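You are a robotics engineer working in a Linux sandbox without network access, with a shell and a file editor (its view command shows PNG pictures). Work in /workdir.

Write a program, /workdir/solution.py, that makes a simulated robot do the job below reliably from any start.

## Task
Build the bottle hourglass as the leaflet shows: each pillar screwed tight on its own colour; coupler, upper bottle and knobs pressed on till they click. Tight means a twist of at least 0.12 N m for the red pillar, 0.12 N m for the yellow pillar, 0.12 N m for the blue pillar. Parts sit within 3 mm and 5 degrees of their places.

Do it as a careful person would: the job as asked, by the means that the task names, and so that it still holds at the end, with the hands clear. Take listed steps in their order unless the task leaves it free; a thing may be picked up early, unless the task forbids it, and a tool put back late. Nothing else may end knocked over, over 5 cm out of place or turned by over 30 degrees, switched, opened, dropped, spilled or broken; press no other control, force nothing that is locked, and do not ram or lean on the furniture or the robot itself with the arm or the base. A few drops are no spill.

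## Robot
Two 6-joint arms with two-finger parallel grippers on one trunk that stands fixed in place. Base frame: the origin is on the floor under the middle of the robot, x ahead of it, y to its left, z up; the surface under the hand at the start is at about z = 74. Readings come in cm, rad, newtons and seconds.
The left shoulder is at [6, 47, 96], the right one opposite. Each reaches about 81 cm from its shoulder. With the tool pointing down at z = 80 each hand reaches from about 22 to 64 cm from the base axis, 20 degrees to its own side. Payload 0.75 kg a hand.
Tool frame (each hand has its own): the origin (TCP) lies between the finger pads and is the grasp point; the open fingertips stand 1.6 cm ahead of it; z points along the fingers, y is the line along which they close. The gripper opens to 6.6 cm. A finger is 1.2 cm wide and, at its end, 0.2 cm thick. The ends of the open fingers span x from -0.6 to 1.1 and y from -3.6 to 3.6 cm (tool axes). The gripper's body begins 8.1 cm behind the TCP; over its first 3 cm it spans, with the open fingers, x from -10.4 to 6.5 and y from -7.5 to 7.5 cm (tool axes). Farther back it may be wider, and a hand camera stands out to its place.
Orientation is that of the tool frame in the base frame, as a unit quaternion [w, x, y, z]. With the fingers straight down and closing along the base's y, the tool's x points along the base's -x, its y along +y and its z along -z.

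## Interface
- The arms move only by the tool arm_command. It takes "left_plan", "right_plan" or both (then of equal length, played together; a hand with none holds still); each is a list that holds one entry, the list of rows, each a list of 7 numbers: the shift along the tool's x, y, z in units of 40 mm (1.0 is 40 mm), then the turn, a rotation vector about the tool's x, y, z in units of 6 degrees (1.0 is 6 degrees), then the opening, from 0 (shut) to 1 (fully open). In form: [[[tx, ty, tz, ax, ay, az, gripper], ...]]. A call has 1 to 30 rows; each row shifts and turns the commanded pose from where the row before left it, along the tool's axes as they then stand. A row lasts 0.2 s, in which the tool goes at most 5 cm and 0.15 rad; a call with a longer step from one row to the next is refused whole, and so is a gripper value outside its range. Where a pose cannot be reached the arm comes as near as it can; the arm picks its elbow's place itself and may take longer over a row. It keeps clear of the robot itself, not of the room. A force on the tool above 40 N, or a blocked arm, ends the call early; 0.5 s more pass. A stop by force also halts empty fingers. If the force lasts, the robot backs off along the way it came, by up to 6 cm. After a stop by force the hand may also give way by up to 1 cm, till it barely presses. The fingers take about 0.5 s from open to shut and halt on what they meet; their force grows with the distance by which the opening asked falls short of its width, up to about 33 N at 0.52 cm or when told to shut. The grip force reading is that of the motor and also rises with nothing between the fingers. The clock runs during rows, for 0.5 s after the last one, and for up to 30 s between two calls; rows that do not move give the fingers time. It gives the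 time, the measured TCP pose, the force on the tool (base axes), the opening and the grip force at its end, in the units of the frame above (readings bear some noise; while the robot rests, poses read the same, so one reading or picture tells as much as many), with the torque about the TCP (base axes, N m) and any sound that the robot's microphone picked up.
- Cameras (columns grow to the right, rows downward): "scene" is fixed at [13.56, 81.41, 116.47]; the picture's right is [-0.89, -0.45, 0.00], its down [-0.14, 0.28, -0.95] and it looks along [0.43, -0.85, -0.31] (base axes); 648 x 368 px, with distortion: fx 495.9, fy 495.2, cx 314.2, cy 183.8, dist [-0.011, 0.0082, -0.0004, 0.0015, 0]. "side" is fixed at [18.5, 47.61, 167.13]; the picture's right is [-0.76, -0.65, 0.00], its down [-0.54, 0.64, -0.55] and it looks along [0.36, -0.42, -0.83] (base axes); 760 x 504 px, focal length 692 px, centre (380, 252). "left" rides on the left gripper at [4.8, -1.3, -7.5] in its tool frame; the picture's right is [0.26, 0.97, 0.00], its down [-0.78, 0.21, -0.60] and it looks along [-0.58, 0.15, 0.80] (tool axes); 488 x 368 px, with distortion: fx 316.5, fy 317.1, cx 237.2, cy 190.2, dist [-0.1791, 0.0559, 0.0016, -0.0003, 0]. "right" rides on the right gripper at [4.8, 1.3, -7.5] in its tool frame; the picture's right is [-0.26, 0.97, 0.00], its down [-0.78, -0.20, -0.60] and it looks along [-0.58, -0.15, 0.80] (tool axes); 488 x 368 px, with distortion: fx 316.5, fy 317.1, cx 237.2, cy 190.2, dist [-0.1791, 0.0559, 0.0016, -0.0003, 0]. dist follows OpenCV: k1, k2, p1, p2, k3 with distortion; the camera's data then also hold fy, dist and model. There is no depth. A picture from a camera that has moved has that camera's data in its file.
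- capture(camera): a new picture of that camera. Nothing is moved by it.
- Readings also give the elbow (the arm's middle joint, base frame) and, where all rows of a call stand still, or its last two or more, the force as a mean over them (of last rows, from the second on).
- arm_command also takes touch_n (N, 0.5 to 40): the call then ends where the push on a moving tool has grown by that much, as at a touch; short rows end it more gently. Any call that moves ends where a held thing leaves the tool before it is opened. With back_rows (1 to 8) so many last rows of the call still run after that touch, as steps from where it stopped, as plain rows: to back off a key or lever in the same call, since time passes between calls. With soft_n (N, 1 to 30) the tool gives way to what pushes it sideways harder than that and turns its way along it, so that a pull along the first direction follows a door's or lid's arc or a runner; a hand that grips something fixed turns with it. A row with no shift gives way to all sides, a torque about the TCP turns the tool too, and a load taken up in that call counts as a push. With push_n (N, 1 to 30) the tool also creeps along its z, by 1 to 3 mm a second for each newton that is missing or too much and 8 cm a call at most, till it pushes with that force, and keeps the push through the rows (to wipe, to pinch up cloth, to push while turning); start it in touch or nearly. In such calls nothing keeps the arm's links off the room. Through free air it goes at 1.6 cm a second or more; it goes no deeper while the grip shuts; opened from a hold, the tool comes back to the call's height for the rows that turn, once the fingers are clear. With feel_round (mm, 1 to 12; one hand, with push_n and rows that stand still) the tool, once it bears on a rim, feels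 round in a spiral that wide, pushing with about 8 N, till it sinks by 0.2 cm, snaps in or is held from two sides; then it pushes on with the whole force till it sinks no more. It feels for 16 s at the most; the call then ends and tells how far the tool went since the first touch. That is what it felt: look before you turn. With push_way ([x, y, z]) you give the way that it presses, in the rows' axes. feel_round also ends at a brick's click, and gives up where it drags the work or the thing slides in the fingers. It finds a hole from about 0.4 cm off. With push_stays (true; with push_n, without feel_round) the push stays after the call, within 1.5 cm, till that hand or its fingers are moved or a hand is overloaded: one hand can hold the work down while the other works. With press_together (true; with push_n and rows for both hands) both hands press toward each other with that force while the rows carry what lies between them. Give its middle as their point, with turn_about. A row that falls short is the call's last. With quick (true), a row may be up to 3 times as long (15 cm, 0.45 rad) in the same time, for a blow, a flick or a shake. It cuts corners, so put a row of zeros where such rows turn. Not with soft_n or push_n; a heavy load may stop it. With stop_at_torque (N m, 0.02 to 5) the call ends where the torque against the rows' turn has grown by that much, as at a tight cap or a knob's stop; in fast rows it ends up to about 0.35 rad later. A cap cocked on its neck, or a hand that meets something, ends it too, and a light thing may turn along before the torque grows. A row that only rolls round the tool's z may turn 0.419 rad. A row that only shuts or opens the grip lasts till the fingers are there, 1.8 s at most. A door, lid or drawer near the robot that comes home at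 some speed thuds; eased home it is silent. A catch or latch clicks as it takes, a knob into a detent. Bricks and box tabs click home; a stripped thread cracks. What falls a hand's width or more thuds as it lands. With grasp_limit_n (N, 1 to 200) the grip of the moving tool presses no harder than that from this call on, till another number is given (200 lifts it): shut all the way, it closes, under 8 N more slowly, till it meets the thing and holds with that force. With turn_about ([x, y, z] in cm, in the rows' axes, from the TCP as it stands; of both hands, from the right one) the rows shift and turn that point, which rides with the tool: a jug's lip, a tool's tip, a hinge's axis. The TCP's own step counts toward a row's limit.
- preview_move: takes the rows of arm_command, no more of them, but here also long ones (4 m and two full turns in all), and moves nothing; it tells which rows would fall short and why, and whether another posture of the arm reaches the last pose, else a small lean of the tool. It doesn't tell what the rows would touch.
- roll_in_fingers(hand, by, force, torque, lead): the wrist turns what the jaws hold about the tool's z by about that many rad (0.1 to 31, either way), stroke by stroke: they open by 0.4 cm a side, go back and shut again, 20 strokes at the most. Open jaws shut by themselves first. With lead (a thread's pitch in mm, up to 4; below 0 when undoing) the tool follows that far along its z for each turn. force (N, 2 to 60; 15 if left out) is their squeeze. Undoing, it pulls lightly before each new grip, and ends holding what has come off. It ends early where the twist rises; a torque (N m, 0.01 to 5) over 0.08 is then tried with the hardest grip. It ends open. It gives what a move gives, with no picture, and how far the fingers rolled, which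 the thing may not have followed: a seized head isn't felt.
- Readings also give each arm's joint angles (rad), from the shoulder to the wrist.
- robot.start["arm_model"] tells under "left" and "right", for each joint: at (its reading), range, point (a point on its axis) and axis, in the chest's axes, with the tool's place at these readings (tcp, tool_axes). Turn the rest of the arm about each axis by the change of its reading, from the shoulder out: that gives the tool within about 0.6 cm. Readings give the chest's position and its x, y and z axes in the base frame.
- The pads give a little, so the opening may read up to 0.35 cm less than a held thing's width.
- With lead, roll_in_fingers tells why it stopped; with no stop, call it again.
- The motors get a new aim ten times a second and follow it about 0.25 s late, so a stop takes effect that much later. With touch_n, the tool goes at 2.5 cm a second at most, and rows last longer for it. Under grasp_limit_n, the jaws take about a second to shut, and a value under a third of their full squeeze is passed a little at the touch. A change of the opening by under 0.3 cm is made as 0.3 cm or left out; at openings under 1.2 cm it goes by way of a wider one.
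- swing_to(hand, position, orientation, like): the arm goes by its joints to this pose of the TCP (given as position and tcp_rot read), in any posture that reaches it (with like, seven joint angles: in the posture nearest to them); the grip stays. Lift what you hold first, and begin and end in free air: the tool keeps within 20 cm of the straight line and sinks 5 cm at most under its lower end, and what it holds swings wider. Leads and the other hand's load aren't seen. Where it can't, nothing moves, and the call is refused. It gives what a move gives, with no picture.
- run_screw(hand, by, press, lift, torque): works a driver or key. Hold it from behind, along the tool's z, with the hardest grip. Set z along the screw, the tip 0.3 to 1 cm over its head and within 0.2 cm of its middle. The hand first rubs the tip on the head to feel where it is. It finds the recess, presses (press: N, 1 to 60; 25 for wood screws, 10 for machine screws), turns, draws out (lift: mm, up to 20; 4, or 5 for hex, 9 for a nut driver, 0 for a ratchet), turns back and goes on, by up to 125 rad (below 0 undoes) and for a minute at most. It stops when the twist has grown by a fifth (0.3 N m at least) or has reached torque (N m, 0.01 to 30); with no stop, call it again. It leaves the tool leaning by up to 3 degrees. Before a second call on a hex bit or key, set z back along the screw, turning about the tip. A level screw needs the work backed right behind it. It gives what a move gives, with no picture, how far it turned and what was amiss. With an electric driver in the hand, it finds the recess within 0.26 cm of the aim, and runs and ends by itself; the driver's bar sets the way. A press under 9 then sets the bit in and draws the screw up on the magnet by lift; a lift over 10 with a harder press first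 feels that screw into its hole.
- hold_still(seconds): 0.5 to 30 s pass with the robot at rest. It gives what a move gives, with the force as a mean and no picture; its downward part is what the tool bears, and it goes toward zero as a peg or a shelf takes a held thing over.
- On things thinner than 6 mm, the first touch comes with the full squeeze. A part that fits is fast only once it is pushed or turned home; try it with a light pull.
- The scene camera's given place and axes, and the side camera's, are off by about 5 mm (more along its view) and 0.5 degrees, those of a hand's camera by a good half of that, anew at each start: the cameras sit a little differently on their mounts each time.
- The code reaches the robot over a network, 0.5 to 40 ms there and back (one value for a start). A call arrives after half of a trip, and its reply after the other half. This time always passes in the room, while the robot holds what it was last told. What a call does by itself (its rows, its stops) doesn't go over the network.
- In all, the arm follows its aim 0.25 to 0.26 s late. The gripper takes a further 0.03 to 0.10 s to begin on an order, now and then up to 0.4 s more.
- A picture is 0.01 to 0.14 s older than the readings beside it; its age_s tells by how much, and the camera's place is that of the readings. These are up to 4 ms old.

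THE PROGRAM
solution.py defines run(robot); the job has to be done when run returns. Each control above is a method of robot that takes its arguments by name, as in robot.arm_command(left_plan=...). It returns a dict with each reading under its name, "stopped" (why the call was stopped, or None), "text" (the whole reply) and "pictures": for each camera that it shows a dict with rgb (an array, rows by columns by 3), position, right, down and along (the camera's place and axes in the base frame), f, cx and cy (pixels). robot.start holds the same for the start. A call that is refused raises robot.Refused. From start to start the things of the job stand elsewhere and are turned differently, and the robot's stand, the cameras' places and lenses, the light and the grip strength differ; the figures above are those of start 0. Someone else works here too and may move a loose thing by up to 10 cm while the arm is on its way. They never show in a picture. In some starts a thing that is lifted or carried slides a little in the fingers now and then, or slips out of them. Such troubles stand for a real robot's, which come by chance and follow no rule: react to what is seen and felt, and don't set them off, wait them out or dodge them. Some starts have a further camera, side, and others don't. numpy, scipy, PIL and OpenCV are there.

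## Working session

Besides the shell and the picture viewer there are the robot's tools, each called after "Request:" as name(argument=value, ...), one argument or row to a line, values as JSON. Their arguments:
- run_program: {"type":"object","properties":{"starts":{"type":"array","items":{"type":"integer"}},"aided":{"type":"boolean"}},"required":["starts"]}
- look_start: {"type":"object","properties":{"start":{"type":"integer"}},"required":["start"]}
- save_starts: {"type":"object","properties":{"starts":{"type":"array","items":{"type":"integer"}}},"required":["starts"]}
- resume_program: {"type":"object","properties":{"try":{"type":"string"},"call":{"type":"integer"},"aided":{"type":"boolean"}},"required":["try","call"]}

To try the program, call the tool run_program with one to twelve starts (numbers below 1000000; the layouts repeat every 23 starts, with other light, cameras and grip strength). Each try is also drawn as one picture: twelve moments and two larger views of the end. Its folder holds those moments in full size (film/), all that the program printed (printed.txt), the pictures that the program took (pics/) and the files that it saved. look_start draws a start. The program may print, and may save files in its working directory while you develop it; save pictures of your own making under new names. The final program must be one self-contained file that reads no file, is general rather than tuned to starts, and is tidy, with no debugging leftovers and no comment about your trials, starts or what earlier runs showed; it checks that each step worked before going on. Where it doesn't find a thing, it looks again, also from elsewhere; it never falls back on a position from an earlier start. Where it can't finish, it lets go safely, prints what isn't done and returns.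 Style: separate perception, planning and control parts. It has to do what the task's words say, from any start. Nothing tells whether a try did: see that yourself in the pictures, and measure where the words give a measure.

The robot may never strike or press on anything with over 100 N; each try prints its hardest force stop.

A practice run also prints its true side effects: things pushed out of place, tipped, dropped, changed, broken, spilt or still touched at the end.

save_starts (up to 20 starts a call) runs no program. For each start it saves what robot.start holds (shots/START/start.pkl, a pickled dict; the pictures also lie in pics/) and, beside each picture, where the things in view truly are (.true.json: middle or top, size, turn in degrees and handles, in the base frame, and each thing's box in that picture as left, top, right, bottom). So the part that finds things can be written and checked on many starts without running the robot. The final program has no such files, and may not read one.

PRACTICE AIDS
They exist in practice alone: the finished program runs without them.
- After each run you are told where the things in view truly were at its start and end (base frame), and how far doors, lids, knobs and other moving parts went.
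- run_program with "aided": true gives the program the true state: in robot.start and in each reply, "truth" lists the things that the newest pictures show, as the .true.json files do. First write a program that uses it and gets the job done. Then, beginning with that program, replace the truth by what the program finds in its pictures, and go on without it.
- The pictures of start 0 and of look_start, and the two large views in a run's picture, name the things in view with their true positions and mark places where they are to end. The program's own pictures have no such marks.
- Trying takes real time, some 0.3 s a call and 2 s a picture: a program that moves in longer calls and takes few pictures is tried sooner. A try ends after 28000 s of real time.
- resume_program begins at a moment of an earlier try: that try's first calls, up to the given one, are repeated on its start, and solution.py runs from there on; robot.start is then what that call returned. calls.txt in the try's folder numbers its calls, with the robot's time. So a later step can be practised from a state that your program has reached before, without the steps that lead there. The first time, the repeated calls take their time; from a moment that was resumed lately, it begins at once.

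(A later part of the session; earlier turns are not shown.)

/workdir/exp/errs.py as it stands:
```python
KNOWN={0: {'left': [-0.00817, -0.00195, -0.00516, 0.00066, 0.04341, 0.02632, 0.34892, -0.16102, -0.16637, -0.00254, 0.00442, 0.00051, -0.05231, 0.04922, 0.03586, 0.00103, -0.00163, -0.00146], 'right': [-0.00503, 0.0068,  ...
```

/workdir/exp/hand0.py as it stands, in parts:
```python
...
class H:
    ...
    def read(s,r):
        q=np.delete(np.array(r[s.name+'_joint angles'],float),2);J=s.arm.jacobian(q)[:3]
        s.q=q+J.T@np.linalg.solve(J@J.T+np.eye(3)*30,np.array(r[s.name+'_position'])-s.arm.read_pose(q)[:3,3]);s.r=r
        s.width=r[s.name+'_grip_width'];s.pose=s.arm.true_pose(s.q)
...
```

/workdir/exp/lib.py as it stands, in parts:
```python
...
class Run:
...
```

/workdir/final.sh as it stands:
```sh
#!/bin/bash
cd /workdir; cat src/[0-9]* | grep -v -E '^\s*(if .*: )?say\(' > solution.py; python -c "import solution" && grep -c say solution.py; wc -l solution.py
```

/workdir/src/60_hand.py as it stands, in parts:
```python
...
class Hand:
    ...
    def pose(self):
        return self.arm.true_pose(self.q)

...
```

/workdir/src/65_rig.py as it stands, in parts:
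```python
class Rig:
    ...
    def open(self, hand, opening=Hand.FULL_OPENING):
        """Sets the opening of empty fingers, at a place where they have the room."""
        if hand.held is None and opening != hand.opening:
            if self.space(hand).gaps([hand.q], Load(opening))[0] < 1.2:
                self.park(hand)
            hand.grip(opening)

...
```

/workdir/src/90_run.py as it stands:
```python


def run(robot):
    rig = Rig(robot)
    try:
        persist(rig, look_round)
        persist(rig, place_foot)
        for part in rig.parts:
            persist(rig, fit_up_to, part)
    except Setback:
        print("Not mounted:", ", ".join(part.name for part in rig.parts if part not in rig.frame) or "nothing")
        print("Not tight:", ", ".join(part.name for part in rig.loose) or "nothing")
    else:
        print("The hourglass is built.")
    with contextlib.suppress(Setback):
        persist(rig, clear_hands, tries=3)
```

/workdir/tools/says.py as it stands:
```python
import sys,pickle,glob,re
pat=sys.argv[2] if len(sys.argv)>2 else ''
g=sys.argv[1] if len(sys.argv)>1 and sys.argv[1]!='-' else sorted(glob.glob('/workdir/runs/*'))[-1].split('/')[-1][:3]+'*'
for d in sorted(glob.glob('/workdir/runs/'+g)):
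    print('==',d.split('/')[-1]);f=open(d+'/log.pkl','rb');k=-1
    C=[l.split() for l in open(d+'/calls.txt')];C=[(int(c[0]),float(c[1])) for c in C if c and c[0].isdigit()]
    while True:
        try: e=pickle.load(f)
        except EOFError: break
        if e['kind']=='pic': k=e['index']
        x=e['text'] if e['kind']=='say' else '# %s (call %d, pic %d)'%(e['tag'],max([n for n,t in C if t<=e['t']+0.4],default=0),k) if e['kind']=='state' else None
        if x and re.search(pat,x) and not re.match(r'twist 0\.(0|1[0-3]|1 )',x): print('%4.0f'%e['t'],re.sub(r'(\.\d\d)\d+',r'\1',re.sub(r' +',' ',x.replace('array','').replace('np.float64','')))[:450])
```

Request:
run_program(
  starts=[101,102,103,105,106,107],
  aided=true,
)

```text
start 101: the program ran to its end; ended at 1436 s after 1036 calls; force stops 0; side effects: none; picture: runs/055_start101/film.png
truly, at the start (base frame, cm): hourglass foot middle [42.4, -0.9, 75.1], turned -165.0 degrees; brass collar middle [61.0, 32.4, 75.0], turned -16.0 degrees; brass collar middle [39.5, 23.0, 74.4], turned -77.0 degrees; brass collar middle [61.6, 24.9, 75.0], turned 23.0 degrees; three-armed yoke middle [52.4, 20.7, 76.0], turned 89.0 degrees; cork cup middle [47.5, -27.5, 75.7], turned -81.0 degrees; cork cup middle [46.9, -36.9, 75.7], turned -80.0 degrees; sand-filled mini bottle middle [61.9, -20.0, 79.1], turned -80.0 degrees; red pillar middle [65.8, 26.0, 86.0], turned -91.0 degrees; ball knob middle [44.6, 16.6, 75.7], turned -179.0 degrees; yellow pillar middle [65.7, 18.0, 86.0], turned -91.0 degrees; ball knob middle [43.3, 36.3, 75.7], turned -108.0 degrees; blue pillar middle [65.9, 34.0, 86.0], turned -91.0 degrees; ball knob middle [56.1, 33.2, 75.7], turned 34.0 degrees; neck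 coupler middle [53.7, -36.9, 76.1], turned 105.0 degrees; empty mini bottle middle [60.2, -28.0, 79.1], turned 57.0 degrees
truly, at the end (base frame, cm): hourglass foot middle [32.7, 9.3, 75.1], turned -152.0 degrees; brass collar middle [35.6, 14.1, 96.7], turned -47.0 degrees; brass collar middle [27.1, 9.5, 96.7], turned 53.0 degrees; brass collar middle [35.3, 4.4, 96.7], turned -7.0 degrees; three-armed yoke middle [33.4, 10.5, 95.8], turned -32.0 degrees; cork cup middle [32.7, 9.3, 76.4], turned -15.0 degrees; cork cup middle [32.7, 9.3, 94.9], turned -147.0 degrees; sand-filled mini bottle middle [32.7, 9.2, 81.1], turned -34.0 degrees; red pillar middle [35.4, 4.4, 86.8], turned -124.0 degrees; ball knob middle [35.4, 4.4, 98.3], turned 179.0 degrees; yellow pillar middle [35.6, 14.1, 86.8], turned -128.0 degrees; ball knob middle [35.6, 14.1, 98.3], turned 13.0 degrees; blue pillar middle [27.1, 9.5, 86.8], turned -135.0 degrees; ball knob middle [27.1, 9.5, 98.3], turned -7.0 degrees; neck coupler middle [32.7, 9.2, 85.7], turned 137.0 degrees; empty mini bottle middle [32.7, 9.2, 90.3], turned 83.0 degrees
Setback: the red pillar does not go onto its seat
Setback: the fingers missed the knurl
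Setback: the foot is no longer where it was
Setback: the fingers missed the collar on the blue pillar

start 102: the program ran to its end; ended at 1255 s after 916 calls; force stops 0; side effects: none; picture: runs/055_start102/film.png
truly, at the start (base frame, cm): hourglass foot middle [49.8, -1.6, 75.1], turned 112.0 degrees; brass collar middle [52.3, 34.9, 75.0], turned -134.0 degrees; brass collar middle [41.0, 20.6, 75.0], turned -128.0 degrees; brass collar middle [59.0, 21.6, 75.0], turned 101.0 degrees; three-armed yoke middle [50.6, 19.6, 76.0], turned 91.0 degrees; cork cup middle [53.3, -21.9, 75.7], turned 143.0 degrees; cork cup middle [42.7, -34.7, 75.7], turned -94.0 degrees; sand-filled mini bottle middle [61.0, -25.4, 79.1], turned 177.0 degrees; red pillar middle [63.9, 25.3, 86.0], turned -89.0 degrees; ball knob middle [57.1, 30.3, 75.7], turned 107.0 degrees; yellow pillar middle [64.0, 17.3, 86.0], turned -89.0 degrees; ball knob middle [44.5, 28.2, 75.7], turned -82.0 degrees; blue pillar middle [63.8, 33.3, 86.0], turned -89.0 degrees; ball knob middle [41.9, 13.4, 75.7], turned -108.0 degrees; neck coupler middle [62.8, -18.3, 76.1], turned 164.0 degrees; empty mini bottle middle [56.0, -38.7, 79.1], turned 114.0 degrees
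truly, at the end (base frame, cm): hourglass foot middle [33.4, 4.7, 75.1], turned 108.0 degrees; brass collar middle [37.6, 0.9, 96.7], turned -171.0 degrees; brass collar middle [34.6, 10.2, 96.7], turned 0.0 degrees; brass collar middle [28.1, 3.0, 96.7], turned 64.0 degrees; three-armed yoke middle [32.1, 4.3, 95.8], turned 108.0 degrees; cork cup middle [33.5, 4.8, 76.4], turned 154.0 degrees; cork cup middle [33.4, 4.7, 94.9], turned 142.0 degrees; sand-filled mini bottle middle [33.5, 4.8, 81.1], turned -124.0 degrees; red pillar middle [28.1, 3.0, 86.8], turned -133.0 degrees; ball knob middle [37.6, 1.0, 98.3], turned 58.0 degrees; yellow pillar middle [37.6, 1.0, 86.8], turned -124.0 degrees; ball knob middle [34.6, 10.2, 98.3], turned 59.0 degrees; blue pillar middle [34.6, 10.2, 86.8], turned -124.0 degrees; ball knob middle [28.1, 3.0, 98.3], turned -94.0 degrees; neck coupler middle [33.5, 4.8, 85.7], turned -91.0 degrees; empty mini bottle middle [33.4, 4.7, 90.3], turned 113.0 degrees

start 103: the program ran to its end; ended at 1088 s after 1097 calls; force stops 0; side effects: none; picture: runs/055_start103/film.png
truly, at the start (base frame, cm): hourglass foot middle [46.8, -1.9, 75.1], turned -64.0 degrees; brass collar middle [39.2, 20.1, 74.4], turned -108.0 degrees; brass collar middle [67.9, 27.6, 75.0], turned 15.0 degrees; brass collar middle [47.2, 34.7, 75.0], turned -15.0 degrees; three-armed yoke middle [51.6, 18.5, 76.0], turned 90.0 degrees; cork cup middle [45.7, -17.4, 75.7], turned 67.0 degrees; cork cup middle [40.8, -35.2, 75.7], turned -98.0 degrees; sand-filled mini bottle middle [58.2, -22.2, 79.1], turned 28.0 degrees; red pillar middle [65.0, 24.0, 86.0], turned -90.0 degrees; ball knob middle [54.1, 29.1, 75.7],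 turned -122.0 degrees; yellow pillar middle [65.0, 16.0, 86.0], turned -90.0 degrees; ball knob middle [62.6, 19.5, 75.7], turned -8.0 degrees; blue pillar middle [65.0, 32.0, 86.0], turned -90.0 degrees; ball knob middle [39.8, 38.4, 75.1], turned 64.0 degrees; neck coupler middle [53.4, -31.4, 76.1], turned 131.0 degrees; empty mini bottle middle [60.7, -30.7, 79.1], turned 53.0 degrees
truly, at the end (base frame, cm): hourglass foot middle [32.6, 4.1, 75.1], turned -68.0 degrees; brass collar middle [39.2, 20.1, 74.4], turned -108.0 degrees; brass collar middle [67.9, 27.6, 75.0], turned 15.0 degrees; brass collar middle [47.2, 34.7, 75.0], turned -15.0 degrees; three-armed yoke middle [51.6, 18.5, 76.0], turned 90.0 degrees; cork cup middle [32.2, -10.8, 75.3], turned 51.0 degrees; cork cup middle [40.8, -35.2, 75.7], turned -98.0 degrees; sand-filled mini bottle middle [58.2, -22.2, 79.1], turned 28.0 degrees; red pillar middle [37.8, 6.3, 86.8], turned -120.0 degrees; ball knob middle [54.1, 29.1, 75.7], turned -122.0 degrees; yellow pillar middle [28.2, 7.5, 86.8], turned -111.0 degrees; ball knob middle [62.6, 19.5, 75.7], turned -8.0 degrees; blue pillar middle [31.9, -1.4, 86.8], turned -65.0 degrees; ball knob middle [39.8, 38.4, 75.1], turned 64.0 degrees; neck coupler middle [53.4, -31.4, 76.1], turned 131.0 degrees; empty mini bottle middle [60.7, -30.7, 79.1], turned 53.0 degrees
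Setback: the red pillar does not go onto its seat
Setback: the lower cup cannot be seated as it is held
Setback: the lower cup is not to be seen
Setback: the lower cup is not to be seen
Setback: the lower cup is not to be seen
Setback: the lower cup is not to be seen
Setback: the lower cup is not to be seen

start 105: the program ran to its end; ended at 302 s after 265 calls; force stops 0; side effects: none; picture: runs/055_start105/film.png
truly, at the start (base frame, cm): hourglass foot middle [49.4, -5.4, 75.1], turned -82.0 degrees; brass collar middle [58.2, 28.3, 75.0], turned 98.0 degrees; brass collar middle [50.9, 33.4, 74.4], turned 106.0 degrees; brass collar middle [52.4, 25.8, 75.0], turned -80.0 degrees; three-armed yoke middle [51.6, 13.5, 76.0], turned 90.0 degrees; cork cup middle [46.4, -21.7, 75.7], turned -119.0 degrees; cork cup middle [44.2, -40.3, 75.7], turned -81.0 degrees; sand-filled mini bottle middle [60.3, -22.7, 79.1], turned -43.0 degrees; red pillar middle [65.0, 19.0, 86.0], turned -90.0 degrees; ball knob middle [39.1, 29.1, 75.1], turned 56.0 degrees; yellow pillar middle [65.0, 11.0, 86.0], turned -90.0 degrees; ball knob middle [61.6, 15.2, 75.7], turned 59.0 degrees; blue pillar middle [65.0, 27.0, 86.0], turned -90.0 degrees; ball knob middle [42.4, 15.1, 75.7], turned -12.0 degrees; neck coupler middle [51.6, -35.7, 76.1], turned 105.0 degrees; empty mini bottle middle [60.8, -32.0, 79.1], turned 174.0 degrees
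truly, at the end (base frame, cm): hourglass foot middle [30.4, 3.2, 75.1], turned -76.0 degrees; brass collar middle [58.2, 28.3, 75.0], turned 98.0 degrees; brass collar middle [50.9, 33.4, 74.4], turned 106.0 degrees; brass collar middle [52.4, 25.8, 75.0], turned -80.0 degrees; three-armed yoke middle [51.6, 13.5, 76.0], turned 90.0 degrees; cork cup middle [46.4, -21.7, 75.7], turned -119.0 degrees; cork cup middle [44.2, -40.3, 75.7], turned -81.0 degrees; sand-filled mini bottle middle [60.3, -22.7, 79.1], turned -43.0 degrees; red pillar middle [35.8, 4.6, 87.1], turned -115.0 degrees; ball knob middle [39.1, 29.1, 75.1], turned 56.0 degrees; yellow pillar middle [65.0, 11.0, 86.0], turned -90.0 degrees; ball knob middle [61.6, 15.2, 75.7], turned 59.0 degrees; blue pillar middle [65.0, 27.0, 86.0], turned -90.0 degrees; ball knob middle [42.4, 15.1, 75.7], turned -12.0 degrees; neck coupler middle [51.6, -35.7, 76.1], turned 105.0 degrees; empty mini bottle middle [60.8, -32.0, 79.1], turned 174.0 degrees
Sliding the foot: the fingertips missed the hole in the foot
Sliding the foot: the fingertips missed the hole in the foot
Sliding the foot: the fingertips missed the hole in the foot
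Sliding the foot: the fingertips missed the hole in the foot
Sliding the foot: the fingertips missed the hole in the foot
Setback: the right arm fell short
Backing off: the right arm fell short
Backing off: the right arm fell short
Backing off: the right arm fell short
Setback: the right arm fell short
Setback: the right arm fell short
Backing off: the right arm fell short
Backing off: the right arm fell short
Backing off: the right arm fell short
Setback: the right arm fell short
Setback: the right arm fell short
Backing off: the right arm fell short
Backing off: the right arm fell short
Backing off: the right arm fell short
Setback: the right arm fell short

start 106: the program ran to its end; ended at 486 s after 378 calls; force stops 0; side effects: hourglass blue is still touched; picture: runs/055_start106/film.png
truly, at the start (base frame, cm): hourglass foot middle [48.6, -2.7, 75.1], turned -78.0 degrees; brass collar middle [49.8, 37.2, 74.4], turned -31.0 degrees; brass collar middle [50.0, 30.5, 75.0], turned -157.0 degrees; brass collar middle [58.7, 32.0, 75.0], turned -144.0 degrees; three-armed yoke middle [51.5, 17.5, 76.0], turned 92.0 degrees; cork cup middle [50.2, -37.8, 75.7], turned -14.0 degrees; cork cup middle [41.9, -34.9, 75.7], turned -96.0 degrees; sand-filled mini bottle middle [56.7, -21.3, 79.1], turned -28.0 degrees; red pillar middle [64.7, 23.5, 86.0], turned -88.0 degrees; ball knob middle [59.8, 21.9, 75.7], turned 73.0 degrees; yellow pillar middle [65.0, 15.5, 86.0], turned -88.0 degrees; ball knob middle [42.5, 39.2, 75.0], turned 11.0 degrees; blue pillar middle [64.4, 31.5, 86.0], turned -88.0 degrees; ball knob middle [58.1, 27.8, 75.7], turned 123.0 degrees; neck coupler middle [63.4, -28.3, 76.1], turned -3.0 degrees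; empty mini bottle middle [49.2, -19.9, 79.1], turned 133.0 degrees
truly, at the end (base frame, cm): hourglass foot middle [33.0, 3.3, 75.1], turned -80.0 degrees; brass collar middle [49.8, 37.2, 74.4], turned -31.0 degrees; brass collar middle [50.0, 30.5, 75.0], turned -157.0 degrees; brass collar middle [58.7, 32.0, 75.0], turned -144.0 degrees; three-armed yoke middle [51.5, 17.5, 76.0], turned 92.0 degrees; cork cup middle [50.2, -37.8, 75.7], turned -14.0 degrees; cork cup middle [41.9, -34.9, 75.7], turned -96.0 degrees; sand-filled mini bottle middle [56.7, -21.3, 79.1], turned -28.0 degrees; red pillar middle [38.5, 4.3, 86.8], turned -120.0 degrees; ball knob middle [59.8, 21.9, 75.7], turned 73.0 degrees; yellow pillar middle [29.4, 7.7, 86.8], turned -117.0 degrees; ball knob middle [42.5, 39.2, 75.0], turned 11.0 degrees; blue pillar middle [64.3, 33.5, 90.4], turned -88.0 degrees; ball knob middle [58.1, 27.8, 75.7], turned 123.0 degrees; neck coupler middle [63.4, -28.3, 76.1], turned -3.0 degrees; empty mini bottle middle [49.2, -19.9, 79.1], turned 133.0 degrees
Setback: the red pillar does not go onto its seat
Setback: there is no free way for the left hand
Setback: there is no free way for the left hand
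Setback: there is no free way for the left hand
Setback: there is no free way for the left hand
Setback: there is no free way for the left hand
Setback: there is no free way for the left hand

start 107: the program ran to its end; ended at 1469 s after 1104 calls; force stops 1, the hardest at 40 N; side effects: none; picture: runs/055_start107/film.png
truly, at the start (base frame, cm): hourglass foot middle [48.3, -5.4, 75.1], turned 3.0 degrees; brass collar middle [66.2, 20.3, 75.0], turned 136.0 degrees; brass collar middle [64.0, 30.5, 75.0], turned 164.0 degrees; brass collar middle [49.8, 33.4, 74.4], turned -50.0 degrees; three-armed yoke middle [56.6, 13.5, 76.0], turned 90.0 degrees; cork cup middle [56.2, -20.9, 75.7], turned 74.0 degrees; cork cup middle [47.3, -37.0, 75.7], turned -95.0 degrees; sand-filled mini bottle middle [65.2, -28.1, 79.1], turned -29.0 degrees; red pillar middle [70.0, 19.0, 86.0], turned -90.0 degrees; ball knob middle [60.1, 29.0, 75.7], turned 101.0 degrees; yellow pillar middle [70.0, 11.0, 86.0], turned -90.0 degrees; ball knob middle [60.8, 22.4, 75.7], turned -150.0 degrees; blue pillar middle [70.0, 27.0, 86.0], turned -90.0 degrees; ball knob middle [44.2, 24.9, 75.1], turned -23.0 degrees; neck coupler middle [53.0, -39.5, 76.1], turned -21.0 degrees; empty mini bottle middle [60.7, -37.3, 79.1], turned 37.0 degrees
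truly, at the end (base frame, cm): hourglass foot middle [32.7, 6.8, 75.1], turned 3.0 degrees; brass collar middle [32.4, 12.4, 96.7], turned 110.0 degrees; brass collar middle [28.0, 3.8, 96.7], turned -172.0 degrees; brass collar middle [37.6, 4.2, 96.7], turned 147.0 degrees; three-armed yoke middle [32.6, 8.2, 95.8], turned 3.0 degrees; cork cup middle [32.7, 6.7, 76.4], turned 97.0 degrees; cork cup middle [32.7, 6.8, 94.9], turned -45.0 degrees; sand-filled mini bottle middle [32.7, 6.7, 81.1], turned 63.0 degrees; red pillar middle [32.4, 12.4, 86.8], turned -158.0 degrees; ball knob middle [28.0, 3.7, 98.3], turned -31.0 degrees; yellow pillar middle [28.0, 3.7, 86.8], turned -82.0 degrees; ball knob middle [37.6, 4.2, 98.3], turned -165.0 degrees; blue pillar middle [37.6, 4.2, 86.8], turned 151.0 degrees; ball knob middle [32.4, 12.4, 98.3], turned 85.0 degrees; neck coupler middle [32.7, 6.7, 85.7], turned -5.0 degrees; empty mini bottle middle [32.6, 6.7, 90.3], turned 67.0 degrees
Setback: the red pillar does not go onto its seat
Setback: the yellow pillar does not go onto its seat
Setback: the right arm was stopped in row 27 (right hand): the force on the tool passed its limit at 40 N (the readings are from after the stop); the commanded pose is now the measured one
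Setback: the upper cup is no longer where it was
Setback: the knob on the blue pillar does not sit
Setback: the knob on the blue pillar does not sit
```

```bash
cd /workdir; python tools/says.py '055_start105' '' | cut -c1-260 | head -60
```

```text
== 055_start105
  62 missing []
  62 # surveyed (call 68, pic 31)
  72 sight [(253, 0.94)]
  73 sight [(216, 0.89)]
  75 hole [ 0.13 0.03 -0.31]
  86 slid [-0.14 0.31 0.43]
  96 sight [(284, 0.9)]
  97 sight [(216, 0.85)]
  99 hole [-0.05 0.2 0.06]
  99 SETBACK the fingertips missed the hole in the foot
 108 sight [(290, 0.91)]
 110 sight [(222, 0.87)]
 112 hole [-0.12 0.2 0.11]
 112 SETBACK the fingertips missed the hole in the foot
 121 sight [(282, 0.9)]
 122 sight [(218, 0.88)]
 124 hole [-0.16 0.18 0.06]
 124 SETBACK the fingertips missed the hole in the foot
 133 sight [(285, 0.89)]
 135 sight [(227, 0.85)]
 137 hole [-0.14 0.15 0.04]
 137 SETBACK the fingertips missed the hole in the foot
 146 sight [(281, 0.89)]
 147 sight [(222, 0.88)]
 150 hole [-0.11 0.2 0.1 ]
 150 SETBACK the fingertips missed the hole in the foot
 158 sight [(284, 0.89)]
 160 sight [(221, 0.86)]
 162 hole [-0.02 0.1 -0.24]
 166 slid [ 0.41 -0.14 -0.23]
 221 foot [30.44 3.41] [1. 1. 1. 2. 2. 1. 1. 2. 1. 1. 2. 2. 2. 1. 2. 1. 1. 1. 1. 1. 2. 1. 0. 1. 1. 1. 2. 1. 1. 1. 2. 1. 1. 2. 2. 2. 3. 1. 2. 1.]
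 221 # calibrated (call 199, pic 71)
 238 took red pillar 1.16 1.3 15 0.99
 241 sight [(0, 0.0), (172, 0.82)]
 241 bring [ 0.01 0.02 0.07 0.02 0.02 -0. ]
 252 sight [(631, 0.87), (477, 0.8)]
 255 enter [0. 0. 0.] [0. 0. 0.] [ 0.01 0.11 -0.44]
 257 press 2.0 [0.14 0.11 0.01] [ 0.7 -2.4 5.9] 1.16 
 261 sight [(347, 0.81), (437, 0.76)]
 261 seated red pillar 0.76 [-0.05 0.22 0.03] 1.53
 268 sight [(304, 0.74)]
 271 SETBACK the right arm fell short
 271 RETRY the right arm fell short
 272 SETBACK the right arm fell short
 273 SETBACK the right arm fell short
 274 SETBACK the right arm fell short
 275 sight [(303, 0.74)]
 277 SETBACK the right arm fell short
 277 RETRY the right arm fell short
 279 sight [(312, 0.76)]
 283 SETBACK the right arm fell short
 283 RETRY the right arm fell short
 284 SETBACK the right arm fell short
 285 SETBACK the right arm fell short
 285 SETBACK the right arm fell short
 287 sight [(305, 0.74)]
 289 SETBACK the right arm fell short
 289 RETRY the right arm fell short
 292 sight [(308, 0.74)]
```

```bash
cd /workdir && cat exp/lib.py tools/show.py tools/sight.py tools/calls.py; cat src/25_arm.py
```

```text
import glob,pickle,sys,json,os,time
for _f in sorted(glob.glob('/workdir/src/[0-8]*.py'))+['/workdir/exp/dev.py']: exec(compile(open(_f).read(),_f,'exec'))
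sys.path.insert(0,'/workdir/tools'); from mont import mont
def load_start(s): return pickle.load(open(f'/workdir/shots/{s}/start.pkl','rb'))
def proj(pic,Pc):
    x=Pc[...,0]/Pc[...,2];y=Pc[...,1]/Pc[...,2];k1,k2,p1,p2,_=pic.get('dist',np.zeros(5));r=x*x+y*y;f=1+k1*r+k2*r*r
    return np.stack([pic['f']*(x*f+2*p1*x*y+p2*(r+2*x*x))+pic['cx'],pic.get('fy',pic['f'])*(y*f+p1*(r+2*y*y)+2*p2*x*y)+pic['cy']],-1)
def plane(P,o,ex,ey,xr,yr,ppc,step=1,gamma=0.65):
    xs=np.arange(xr[0],xr[1],1/ppc);ys=np.arange(yr[1],yr[0],-1/ppc);uv=P.project(o+xs[None,:,None]*ex+ys[:,None,None]*ey).astype(np.float32)
    im=cv2.remap(np.ascontiguousarray(P.raw[...,::-1]),uv[...,0],uv[...,1],cv2.INTER_CUBIC);im=(255*(im/255.)**gamma).astype(np.uint8);ov=im.copy()
    for x in np.arange(np.ceil(xr[0]/step)*step,xr[1],step):
        u=int(round((x-xr[0])*ppc));cv2.line(ov,(u,0),(u,2000),(255,255,0),1);cv2.putText(im,'%g'%x,(u+2,12),0,0.35,(0,0,255),1)
    for y in np.arange(np.ceil(yr[0]/step)*step,yr[1],step):
        u=int(round((yr[1]-y)*ppc));cv2.line(ov,(0,u),(2000,u),(255,255,0),1);cv2.putText(im,'%g'%y,(2,u-2),0,0.35,(0,0,255),1)
    return cv2.addWeighted(im,0.8,ov,0.2,0)
exec(open('/workdir/exp/errs.py').read())
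def arms(s):
    st=load_start(s);A={h:ArmModel(h,st) for h in('left','right')}
    for h in A: A[h].errors=np.array(KNOWN[s][h])
    return A
def mkpic(data,arm,q,rb=()):
    P=Picture(data,arm,q,list(rb));P.raw=data['rgb'];return P
def pic004(name,A):
    p=json.load(open(f'/workdir/runs/004_start0/pics/{name}.json'));p['rgb']=cv2.imread(f'/workdir/runs/004_start0/pics/{name}.png')[...,::-1].copy()
    a=A[name.split('_')[1]];C=camera_pose(p);q=min(a.readings_for(C@inverse(a.mount)),key=lambda q:abs(q[3])+0.3*abs(q[5]))
    return mkpic(p,a,q)
def draw(P,bodies,scale=2,others=None,flip=True,crop=None,step=4.0,gamma=0.8):
    im=cv2.resize((255*(np.clip(P.raw,0,255)/255.)**gamma).astype(np.uint8)[...,::-1],None,fx=scale,fy=scale,interpolation=cv2.INTER_CUBIC)
    for b in bodies:
        if isinstance(b.shape,Convex): continue
        e=P.edges(b,bodies if others is None else others,step)
        for u in P.project(e.points): cv2.circle(im,tuple(np.round(((u+0.5)*scale-0.5)*8).astype(int).tolist()),int(3+1.5*scale),(0,255,0),-1,cv2.LINE_AA,3)
    if crop is not None:
        c=np.round(P.project(crop[0])*scale).astype(int);h=int(crop[1]*scale*P.focal[0]/np.linalg.norm(crop[0]-P.camera[:3,3]))
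        im=cv2.getRectSubPix(im,(2*h,2*h),tuple(c.astype(float)))
        if len(crop)>2: im=cv2.resize(im,(crop[2],crop[2]),interpolation=cv2.INTER_AREA)
    return np.ascontiguousarray(im[::-1,::-1]) if flip and P.camera[2,1]>0 else im
def log(run): return pickle.load(open(f'/workdir/runs/{run}/log.pkl','rb'))
class Run:
    def __init__(s,name):
        s.name=name=os.path.basename(glob.glob('/workdir/runs/'+name)[-1]);s.log=read_log(name);s.pics=[e for e in s.log if e['kind']=='pic'];s.start=int(name.split('start')[1])
        s.files=[f for f in sorted(glob.glob(f'/workdir/runs/{name}/pics/*.png'),key=lambda f:int(os.path.basename(f).split('_')[0])) if not os.path.basename(f).startswith('000_') and 'scene' not in f and 'side' not in f][-len(s.pics):]
    def rig(s,i): return loads(s.pics[i]['rig'])
    def state(s,tag): return loads([e for e in s.log if e['kind']=='state' and e['tag']==tag][-1]['rig'])
    def pic(s,i,errors_of=None):
        e=s.pics[i];rig=s.rig(i);h=getattr(rig,e['h'])
        if errors_of:
            for a,b in zip(rig.hands,errors_of.hands): a.arm.errors=b.arm.errors
        P=mkpic(dict(e['pic'],rgb=cv2.imread(s.files[i])[...,::-1].copy()),h.arm,h.q,[b for b in h.bodies() if b.name=='finger']+h.other.bodies());P.rig=rig;P.truth=e['truth'];P.index=i;return P
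    def says(s):
        for e in s.log:
            if e['kind']=='say': print('%6.1f'%e['t'],e['text'])
def truth0(s):
    o={}
    for f in glob.glob(f'/workdir/shots/{s}/pics/*.true.json'):
        for t in json.load(open(f))['things']: o[t['name'],tuple(t['centre'])]=t
    return list(o.values())
def align(R,rig=None):
    """true base -> calibrated frame, from the foot at start"""
    rig=rig or R.state('end');f=tr(truth0(R.start%23),'foot');p=rig.calibration.places[0]
    d=wrapped(p[2]-(f[2]+90)*DEG)
    y=np.mean([-h.arm.side*h.arm.errors[0]+h.arm.errors[11] for h in rig.hands])
    return make_pose([*p[:2],0],about_z(0.5*d))@make_pose([-f[0][0],-f[0][1],0])
SURVEYS=['024_start0','024_start8']+['025_start%d'%s for s in (26,28,37,39,40,19,21,1,2,11)]
def call_of(run,t):
    import re
    L=[l for l in open(f'/workdir/runs/{run}/calls.txt')]
    return L
def limiting(space,q,load):
    g=[(float(Space(space.arm,[b]).gaps([q],load,False)[0]),b.name) for b in space.bodies]+[(float(Space(space.arm,ROOM[1:]).gaps([q],load)[0]),'table')]
    g=min(g);return '%s %.1f'%(g[1][:10],g[0])
exec(open('/workdir/exp/lib.py').read())
R=Run(sys.argv[1]);s=float(sys.argv[3]);idx=[int(a) for a in sys.argv[4:] if a!='m'] or range(len(R.pics));ims=[]
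for i in idx:
    P=R.pic(i);im=draw(P,P.rig.things if 'm' in sys.argv else [],max(s,1),gamma=0.85)
    ims.append(im if s>=1 else cv2.resize(im,None,fx=s,fy=s,interpolation=cv2.INTER_AREA))
mont(ims,int(sys.argv[2]),'/workdir/v/a.png',[f"{i} {R.pics[i]['h']} {R.pics[i]['t']}" for i in idx])
exec(open('/workdir/exp/lib.py').read())
# sight.py RUN ownpic nwatched half_cm [z] : redo sight_frame and draw
R=Run(sys.argv[1]);i=int(sys.argv[2]);n=int(sys.argv[3]);half=float(sys.argv[4]);Ps=[R.pic(k) for k in [i]+list(range(i-n,i))];rig=Ps[0].rig;hand=getattr(rig,R.pics[i]['h'])
hand.shoot=lambda:Ps[0];part=hand.held or rig.frame[-1];loose=[part] if hand.held is None else [part.base]*(part.base is not rig.foot)
p0=part.pose;G=sight_frame(rig,hand,Ps[1:],loose);print([round(share_found(g),2) for g in G],'foot',difference(rig.foot.pose,make_pose([0,0,74],about_z(heading(rig.foot.pose[:,0])))).round(3),'moved',difference(part.pose,p0).round(3))
print('rel',(part.pose[:3,3]-(rig.foot.pose@part.seat)[:3,3]).round(2),part.pose[:3,2].round(3))
c=part.pose[:3,3]+UP*float(sys.argv[5] if len(sys.argv)>5 else 0)
mont([draw(Ps[0],rig.things,1)]+[draw(P,rig.things,5,crop=(c,half,368)) for P in Ps[1:]],3,'/workdir/v/a.png')
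exec(open('/workdir/exp/lib.py').read())
R=Run(sys.argv[1]);a,b=int(sys.argv[2]),int(sys.argv[3]);pt=np.array(eval(sys.argv[4])) if len(sys.argv)>4 else np.zeros(3);n=0
for e in R.log:
    if e['kind'] not in('say','state'): n+=1
    if a<=n<=b:
        if e['kind']=='pic': print(n,'pic',e['index'],e['h'])
        elif e['kind']=='say': print('   ',e['text'][:150])
        elif 'r' in e: r=e['r'];h=e['h'];print(n,'%.0f'%r['t'],h[0],e['kind'][:5],transform(e['pose'],pt).round(2),'lag',(1000*(e['q']-e['qc'])).round(0).astype(int),'F',np.round(r[h+'_wrist_force']).astype(int),'w',r[h+'_grip_width'],r['stopped'] or '')

class ArmModel:
    """Kinematics of one arm, as its motors read it and as it truly stands.

    The true hand differs from the reading by an offset in each joint and a slight lean of the
    shoulder; the camera sits a little off its given place. These errors are calibrated.
    """

    ERROR_SPREAD = np.r_[np.array([1.2, 0.7, 0.7, 3, 3, 3]) * DEG,
                         [0.15] * 3, [0.3 * DEG] * 3, [0.3] * 3, [0.3 * DEG] * 3]
    ELBOW_STRAIGHT = 0.28
    LINK = box((-4, 4), (-4, 4), (-3, 32))

    def __init__(self, name, start):
        model = start["arm_model"][name]
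        real = [0, 1, 3, 4, 5, 6]
        points, at = np.array(model["point"]), np.array(model["at"])
        self.name = name
        self.side = 1 if name == "left" else -1
        self.shoulder = points[1] + start["chest position"]
        self.limits = np.array(model["range"])[real].T
        self.upper = np.linalg.norm(points[3] - points[1])
        self.fore = np.linalg.norm(points[5] - points[3])
        self.hand = np.linalg.norm(model["tcp"] - points[5])
        outward = level(-self.side * at[0])
        self.crank = np.arctan2((points[3] - points[1]) @ outward, points[3][2] - points[1][2]) - at[1]
        self.mount = inverse(self.read_pose(at[real])) @ camera_pose(start["pictures"][name])
        self.errors = np.zeros(18)
        self.gripper = Gripper(self.side)

    def chain(self, q):
        """The joints' axes, the elbow, the wrist and the tool's pose."""
        waist = about_z(-self.side * q[0])
        elbow = self.shoulder + waist @ about_y(q[1] + self.crank)[:, 2] * self.upper
        forearm = waist @ about_y(q[1] + q[2])
        wrist = elbow + forearm[:, 2] * self.fore
        rolled = forearm @ about_z(-self.side * q[3])
        tool = rolled @ about_y(q[4]) @ about_z(-self.side * q[5])
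        axes = np.array([-self.side * UP, waist[:, 1], waist[:, 1], -self.side * forearm[:, 2],
                         rolled[:, 1], -self.side * tool[:, 2]])
        return axes, elbow, wrist, make_pose(wrist + tool[:, 2] * self.hand, tool)

    def read_pose(self, q):
        return self.chain(q)[3]

    def jacobian(self, q):
        axes, elbow, wrist, tool = self.chain(q)
        pivots = np.array([self.shoulder, self.shoulder, elbow, wrist, wrist, wrist])
        return np.c_[np.cross(axes, tool[:3, 3] - pivots), axes].T

    def stand(self, errors):
        return make_pose(self.shoulder) @ small_pose(errors[6:12]) @ make_pose(-self.shoulder)

    def true_pose(self, q, errors=None):
        errors = self.errors if errors is None else errors
        return self.stand(errors) @ self.read_pose(q + errors[:6])

    def true_mount(self, errors=None):
        return self.mount @ small_pose((self.errors if errors is None else errors)[12:])

    def true_camera(self, q, given, errors=None):
        """Where the camera truly is, from the place that comes with its picture."""
        errors = self.errors if errors is None else errors
        return self.true_pose(q, errors) @ inverse(self.read_pose(q)) @ given @ small_pose(errors[12:])

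    def readings_for(self, pose):
        """The two sets of joint readings, elbow up, at which the motors read this pose."""
        reach = pose[:3, 3] - pose[:3, 2] * self.hand - self.shoulder
        span, a, b = np.linalg.norm(reach), self.upper, self.fore
        if not 15 < span < a + b - 0.01:
            return []
        azimuth, slope = heading(reach), np.arctan2(np.hypot(*reach[:2]), reach[2])
        upper = slope - np.arccos((a * a + span * span - b * b) / (2 * a * span)) - self.crank
        fore = slope + np.arccos((b * b + span * span - a * a) / (2 * b * span))
        wrist = (about_z(azimuth) @ about_y(fore)).T @ pose[:3, :3]
        return [np.array([-self.side * azimuth, upper, fore - upper,
                          -self.side * np.arctan2(sign * wrist[1, 2], sign * wrist[0, 2]),
                          sign * np.arccos(np.clip(wrist[2, 2], -1, 1)),
                          -self.side * np.arctan2(sign * wrist[2, 1], -sign * wrist[2, 0])]) for sign in (1, -1)]

    def nearest_reading(self, pose, like):
        return min(self.readings_for(pose), key=lambda q: np.abs(q - like).sum(), default=like)

    def postures(self, pose, spare=1.0):
        """The joint readings at which the true hand has this pose; `spare` scales the margin to their limits."""
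        found = [q - self.errors[:6] for q in self.readings_for(inverse(self.stand(self.errors)) @ pose)]
        return [q for q in found if q[2] - self.crank > self.ELBOW_STRAIGHT * spare
                and np.all(q > self.limits[0] + 0.06 * spare) and np.all(q < self.limits[1] - 0.06 * spare)]

    def nearest_posture(self, pose, like, spare=1.0):
        return min(self.postures(pose, spare), key=lambda q: np.abs(q - like).sum(), default=None)

    def trace(self, q, poses, spacing=1.5, spare=1.0):
        """The postures along straight lines from q through poses; None marks where they break off."""
        start = self.true_pose(q)
        for pose in poses:
            change = difference(pose, start)
            count = int(max(np.linalg.norm(change[:3]), 20 * np.linalg.norm(change[3:])) / spacing) + 1
            for part in np.arange(1, count + 1) / count:
                last, q = q, self.nearest_posture(nudged(start, change * part), q, spare)
                if q is None or np.abs(q - last).max() > 0.3 * spacing:
                    yield None
                    return
                yield q
            start = pose

    def line(self, q, poses, spare=1.0):
        found = list(self.trace(q, poses, 1.5, spare))
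        return None if found[-1] is None else found

    def strain(self, q):
        """How ill a posture suits fine work: a straight wrist or elbow, or a twisted forearm."""
        return (4 * max(0.0, 0.35 - abs(q[4])) + 2 * max(0.0, 0.55 - q[2] + self.crank)
                + 0.1 * abs(q[3]) + 0.5 * max(0.0, abs(q[3]) - 1.9) + 0.5 * max(0.0, abs(q[4]) - 1.3))

    def links(self, q):
        """The poses of the upper arm, the forearm and the tool, each with z along it."""
        _, elbow, wrist, tool = self.chain(q + self.errors[:6])
        waist = about_z(-self.side * (q[0] + self.errors[0]))
        stand = self.stand(self.errors)
        return (stand @ make_pose(self.shoulder, waist @ about_y(q[1] + self.crank)),
                stand @ make_pose(elbow, waist @ about_y(q[1] + q[2])), stand @ tool)

    def bodies(self, q, opening):
        upper, forearm, tool = self.links(q)
        return ([Body("finger" if shape not in self.gripper.housing else "hand", shape, tool @ make_pose(place))
                 for shape, place in self.gripper.pieces(opening)]
                + [Body("arm", self.LINK, upper), Body("arm", self.LINK, forearm)])

    def gravity_torques(self, q):
        """The torque of the arm's weight about each joint, N m."""
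        axes, elbow, wrist, tool = self.chain(q)
        hand, forearm, upper = 6.0 * tool[:3, 2], 1.3 * (wrist - elbow), 2.0 * (elbow - self.shoulder)
        levers = np.array([hand * 0, hand + forearm + upper, hand + forearm, hand, hand, hand])
        return 0.098 * np.sum(axes * np.cross(levers, -UP), axis=1)


def camera_pose(picture):
    u, _, vt = np.linalg.svd(np.c_[picture["right"], picture["down"], picture["along"]])
    return make_pose(picture["position"], u @ vt)
```

```bash
cd /workdir && python - <<'EOF'
exec(open('exp/lib.py').read())
R=Run('055_start105')
n=0
for e in R.log:
    if 'r' in e and 'out of reach' in e['r']['text']:
        print(e['r']['t'],e['h'],e['q'],e['qc'],e['pose'][:3,3]);print(e['r']['text'][:700]);n+=1
        if n>1: break
rig=R.rig(-1);print(rig.right.arm.limits, rig.foot.pose[:3,3])
EOF
python tools/calls.py 055_start105 228 245
```

```text
271.4 right [ 1.06  0.7   2.03 -0.47 -0.66  0.22] [ 1.06  0.69  2.01 -0.48 -0.66  0.22] [29.69  0.02 77.92]
t: 271.4
left_position: [34.65, 7.67, 89.98]
left_tcp_rot: [0.53, 0.357, 0.721, -0.269]
left_wrist_force: [1.9, -3.0, -4.7]
left_wrist_torque: [-0.06, -0.1, 0.01]
left_grip_width: 3.36
left_gripper_force: 0.1
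left_joint angles: [0.949, 0.337, 0.0, 2.318, 0.028, -0.785, -0.005]
left_elbow: [15.0, 34.41, 122.41]
right_position: [26.62, 1.32, 77.45]
right_tcp_rot: [0.379, -0.552, 0.67, 0.32]
right_wrist_force: [-2.6, -3.0, 8.3]
right_wrist_torque: [0.19, -0.05, 0.0]
right_grip_width: 0.0
right_gripper_force: 22.5
right_joint angles: [1.061, 0.702, 0.0, 2.028, -0.471, -0.656, 0.223]
right_elbow: [17.71, -26.09, 115.09]
right hand out of reach, approached as far as the arm can: row 4 (row 4: the 
272.1 right [ 1.06  0.7   2.03 -0.47 -0.66  0.22] [ 1.06  0.67  2.03 -0.48 -0.66  0.23] [29.7   0.03 77.92]
t: 272.1
left_position: [34.65, 7.67, 89.98]
left_tcp_rot: [0.53, 0.357, 0.721, -0.269]
left_wrist_force: [0.9, -2.8, -3.5]
left_wrist_torque: [-0.06, -0.12, 0.01]
left_grip_width: 3.36
left_gripper_force: 0.0
left_joint angles: [0.949, 0.337, 0.0, 2.318, 0.028, -0.785, -0.005]
left_elbow: [15.0, 34.41, 122.41]
right_position: [26.63, 1.32, 77.45]
right_tcp_rot: [0.379, -0.552, 0.67, 0.32]
right_wrist_force: [-2.9, -4.4, 8.8]
right_wrist_torque: [0.15, -0.03, -0.01]
right_grip_width: 0.0
right_gripper_force: 22.5
right_joint angles: [1.061, 0.702, 0.0, 2.026, -0.471, -0.656, 0.223]
right_elbow: [17.71, -26.09, 115.09]
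right hand out of reach, approached as far as the arm can: row 1 (row 1: t
[[-3.05 -1.82  0.03 -3.05 -1.83 -3.05]
 [ 3.05  1.22  3.11  3.05  2.2   3.05]] [30.64  3.43 74.06]
228 261 l rows [34.4   7.38 90.31] lag [ 0 28  2 -3 -5  1] F [ 4 -5 -6] w 3.36 
229 pic 80 right
230 pic 81 left
    sight [(347, 0.81), (437, 0.76)]
    seated red pillar 0.7624031521056156 [-0.05  0.22  0.03] 1.5370010478612102
231 264 r rows [40.24 -2.44 80.5 ] lag [-2  8 18 -7 -5  0] F [-6 -4  2] w 0.0 
232 265 r swing [36.19 -7.68 92.49] lag [0 0 0 0 0 0] F [ 8  6 -2] w 0.0 
233 268 r swing [29.23  0.15 82.88] lag [0 0 0 0 0 0] F [ 3  6 -6] w 0.0 
234 pic 82 right
    sight [(304, 0.74)]
235 270 r rows [29.66 -0.17 78.01] lag [ 4 10 15 11  4 -6] F [-2 -5  5] w 0.0 
    SETBACK the right arm fell short
236 271 r rows [29.69  0.02 77.92] lag [ 4  8 15  4  7  2] F [-3 -3  8] w 0.0 
    RETRY the right arm fell short
    SETBACK the right arm fell short
237 272 r rows [29.7   0.03 77.92] lag [ 4 30 -1 10  1 -7] F [-3 -4  9] w 0.0 
    SETBACK the right arm fell short
238 273 r rows [29.7   0.04 77.92] lag [ 4 30 -1 10  7  2] F [-3 -3  9] w 0.0 
    SETBACK the right arm fell short
239 274 r rows [29.71  0.04 77.92] lag [ 4 30  0 10  7  2] F [-2 -3  8] w 0.0 
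240 275 r swing [29.68 -0.1  82.88] lag [0 0 0 0 0 0] F [ 2  6 -6] w 0.0 
241 pic 83 right
    sight [(303, 0.74)]
    SETBACK the right arm fell short
242 277 r rows [29.55  0.01 80.  ] lag [-2  8 15  4  8  3] F [-1 -5  6] w 0.0 
    RETRY the right arm fell short
243 278 r rows [29.39  0.06 82.34] lag [-4 31  0 -4 -6  0] F [ 3  5 -6] w 0.0 
244 279 r swing [29.45 -0.05 82.79] lag [0 0 0 0 0 0] F [ 3  6 -5] w 0.0 
245 pic 84 right
    sight [(312, 0.76)]
```

```bash
cd /workdir && python tools/says.py '055_start10[12367]' 'enter|stir|RETRY|SETB|press|seated|slid|hole|foot|took|#|bring' > /tmp/s.txt; grep -A32 '== 055_start101' /tmp/s.txt | cut -c1-160;  grep -A25 '== 055_start107' /tmp/s.txt | cut -c1-160
```

```text
== 055_start101
  63 # surveyed (call 68, pic 31)
  76 hole [ 0.13 0.17 -0.45]
  83 slid [ 0.4 0.08 -0.42]
 136 foot [32.5 6.59] [1. 1. 1. 2. 2. 1. 1. 1. 1. 2. 1. 3. 1. 2. 1. 2. 2. 1. 2. 1. 1. 1. 1. 1. 1. 1. 1. 1.]
 136 # calibrated (call 117, pic 47)
 151 took red pillar 1.2 1.3 25 0.92
 159 bring [ 0.06 -0.03 -0.05 0.03 0.02 0. ]
 171 enter [0. 0. 0.] [0. 0. 0.] [ 0.21 -0.08 -0.02]
 174 enter [0. 0. 0.] [ 0.18 -0.07 0. ] [ 0.11 -0.07 -0.04]
 176 stir [-0.07 -0.03 -0.06] [-0.3 0.1 -1.2]
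 179 enter [0. 0. 0.] [ 0.24 -0.11 0. ] [-0.04 0.06 -0.04]
 181 stir [-0.09 0.03 -0.05] [ 0.1 0. -0.2]
 184 enter [0.1 0. 0. ] [ 0.22 -0.08 0. ] [ 0.16 0.06 -0.04]
 186 stir [ 0.05 -0.04 -0.05] [-0.2 -1. -1. ]
 189 enter [0. 0.1 0. ] [ 0.25 -0.06 0. ] [-0.09 -0.02 -0.05]
 191 stir [-0.12 0.02 -0.07] [-1.6 0.7 0. ]
 194 enter [-0.1 0. 0. ] [ 0.19 -0.13 0. ] [-0.15 0.03 -0.05]
 196 stir [-0.12 -0.06 -0.07] [-2. 0.9 -0.5]
 199 enter [-0. -0.1 0. ] [ 0.17 -0.12 0. ] [ 0.1 -0.09 -0.06]
 201 stir [ 0.01 -0.06 -0.08] [-0.4 0.7 -1.5]
 201 RETRY the red pillar does not go onto its seat
 204 bring [ 0.04 -0.04 -0.08 -0.08 -0.03 0. ]
 217 enter [0. 0. 0.] [0. 0. 0.] [-0.03 0.04 -0.4 ]
 219 press 2.0 [ 0.08 -0.02 0.04] [1.5 0.9 5.8] 1.22 
 224 seated red pillar 0.75 [-0.05 -0. 0.08] 2.04
 324 # mounted red pillar (call 249, pic 66)
 342 took yellow pillar 1.22 1.3 15 0.99
 347 bring [-0.18 0.27 -0.07 0.01 0.03 -0. ]
 362 enter [0. 0. 0.] [0. 0. 0.] [ 0.06 0.05 -0.42]
 364 press 2.0 [0.1 0.13 0.04] [ 3.3 -2.3 4.4] 1.22 
 368 seated yellow pillar 0.80 [ 0.08 -0.01 0.07] 0.54
 459 RETRY the fingers missed the knurl
== 055_start107
  61 # surveyed (call 67, pic 31)
  74 hole [ 0.15 -0.05 -0.38]
  83 slid [ 0.38 -0.32 -0.18]
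 131 foot [32.73 5.28] [1. 1. 1. 1. 1. 2. 1. 2. 1. 1. 2. 1. 2. 3. 1. 1. 1. 1. 1. 3. 2. 1. 1. 1. 2. 2. 7.]
 131 # calibrated (call 115, pic 47)
 148 took red pillar 1.15 1.3 15 0.98
 152 bring [ 0.05 -0.01 -0.06 0.03 0.03 0. ]
 162 enter [0. 0. 0.] [0. 0. 0.] [ 0.42 -0.18 -0.06]
 164 enter [0. 0. 0.] [ 0.36 -0.15 0. ] [ 0.08 -0.06 -0.07]
 167 stir [-0.02 -0.02 -0.09] [ 1.1 -3.5 8.7]
 169 enter [0. 0. 0.] [ 0.39 -0.18 0. ] [-0.06 0.02 -0.11]
 172 stir [-0.11 -0.09 -0.13] [ 0.5 -2.4 8.2]
 174 enter [0.1 0. 0. ] [ 0.37 -0.17 0. ] [ 0.1 -0.08 -0.14]
 177 stir [ 0.05 0. -0.15] [ 1.5 -2.8 7.1]
 179 enter [0. 0.1 0. ] [ 0.37 -0.2 0. ] [-0.17 0.05 -0.14]
 182 stir [-0.14 0.03 -0.16] [ 0.3 -2.9 6.8]
 184 enter [-0.1 0. 0. ] [ 0.25 -0.24 0. ] [-0.24 0.06 -0.18]
 186 stir [-0.19 0.01 -0.19] [ 0.6 -3.2 6.6]
 189 enter [-0. -0.1 0. ] [ 0.17 -0.2 0. ] [ 0.1 -0.04 -0.25]
 192 stir [ 0.07 -0.11 -0.25] [ 1.5 -3.2 6.7]
 192 RETRY the red pillar does not go onto its seat
 194 bring [ 0.18 -0.16 -0.09 -0.11 -0.08 -0. ]
 196 bring [ 0.02 -0.04 -0.01 0.01 0.01 0. ]
 207 enter [0. 0. 0.] [0. 0. 0.] [-0.06 0.06 -0.45]
 208 press 2.0 [-0.03 0.06 0. ] [ 2.2 -1.7 3.5] 1.02 
```

```bash
cd /workdir && python - <<'EOF'
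exec(open('exp/lib.py').read())
R=Run('055_start105')
n=0
for e in R.log:
    if 'r' in e and 'out of reach' in e['r']['text']:
        print(e['r']['text'][620:1100]);n+=1
        if n>0: break
EOF
python tools/says.py '055_start101' 'sight|enter|bring|took' | sed -n 1,22p | cut -c1-120; python - <<'EOF'
exec(open('/workdir/exp/lib.py').read())
R=Run('055_start101')
print([(e['index'],e['h'][0],int(e['t'])) for e in R.pics if 140<e['t']<230])
EOF
```

```text
9]
right hand out of reach, approached as far as the arm can: row 4 (row 4: the arm would meet the robot's body; short by 0.5 cm and 0.017 rad)
right joints allow a turn about the tool's z of: [0.0, 0.0]
chest position: [-0.03, 0.01, 96.01]
chest axes: [[1.0, 0.0, 0.0001], [0.0, 1.0, 0.0], [-0.0001, 0.0, 1.0]]
== 055_start101
  72 sight [(279, 0.89)]
  74 sight [(281, 0.83)]
 151 took red pillar 1.2 1.3 25 0.92
 159 sight [(0, 0.0), (163, 0.73)]
 159 bring [ 0.06 -0.03 -0.05 0.03 0.02 0. ]
 168 sight [(689, 0.8), (445, 0.78)]
 171 enter [0. 0. 0.] [0. 0. 0.] [ 0.21 -0.08 -0.02]
 174 enter [0. 0. 0.] [ 0.18 -0.07 0. ] [ 0.11 -0.07 -0.04]
 179 enter [0. 0. 0.] [ 0.24 -0.11 0. ] [-0.04 0.06 -0.04]
 184 enter [0.1 0. 0. ] [ 0.22 -0.08 0. ] [ 0.16 0.06 -0.04]
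 189 enter [0. 0.1 0. ] [ 0.25 -0.06 0. ] [-0.09 -0.02 -0.05]
 194 enter [-0.1 0. 0. ] [ 0.19 -0.13 0. ] [-0.15 0.03 -0.05]
 199 enter [-0. -0.1 0. ] [ 0.17 -0.12 0. ] [ 0.1 -0.09 -0.06]
 204 sight [(0, 0.0), (172, 0.68)]
 204 bring [ 0.04 -0.04 -0.08 -0.08 -0.03 0. ]
 214 sight [(715, 0.81), (469, 0.77)]
 217 enter [0. 0. 0.] [0. 0. 0.] [-0.03 0.04 -0.4 ]
 224 sight [(315, 0.79), (430, 0.75)]
 235 sight [(427, 0.83)]
 317 sight [(895, 0.8)]
 342 took yellow pillar 1.22 1.3 15 0.99
[(50, 'l', 146), (51, 'l', 148), (52, 'l', 158), (53, 'r', 163), (54, 'r', 167), (55, 'l', 167), (56, 'l', 203), (57, 'r', 209), (58, 'r', 213), (59, 'l', 213), (60, 'r', 223), (61, 'l', 223)]
```

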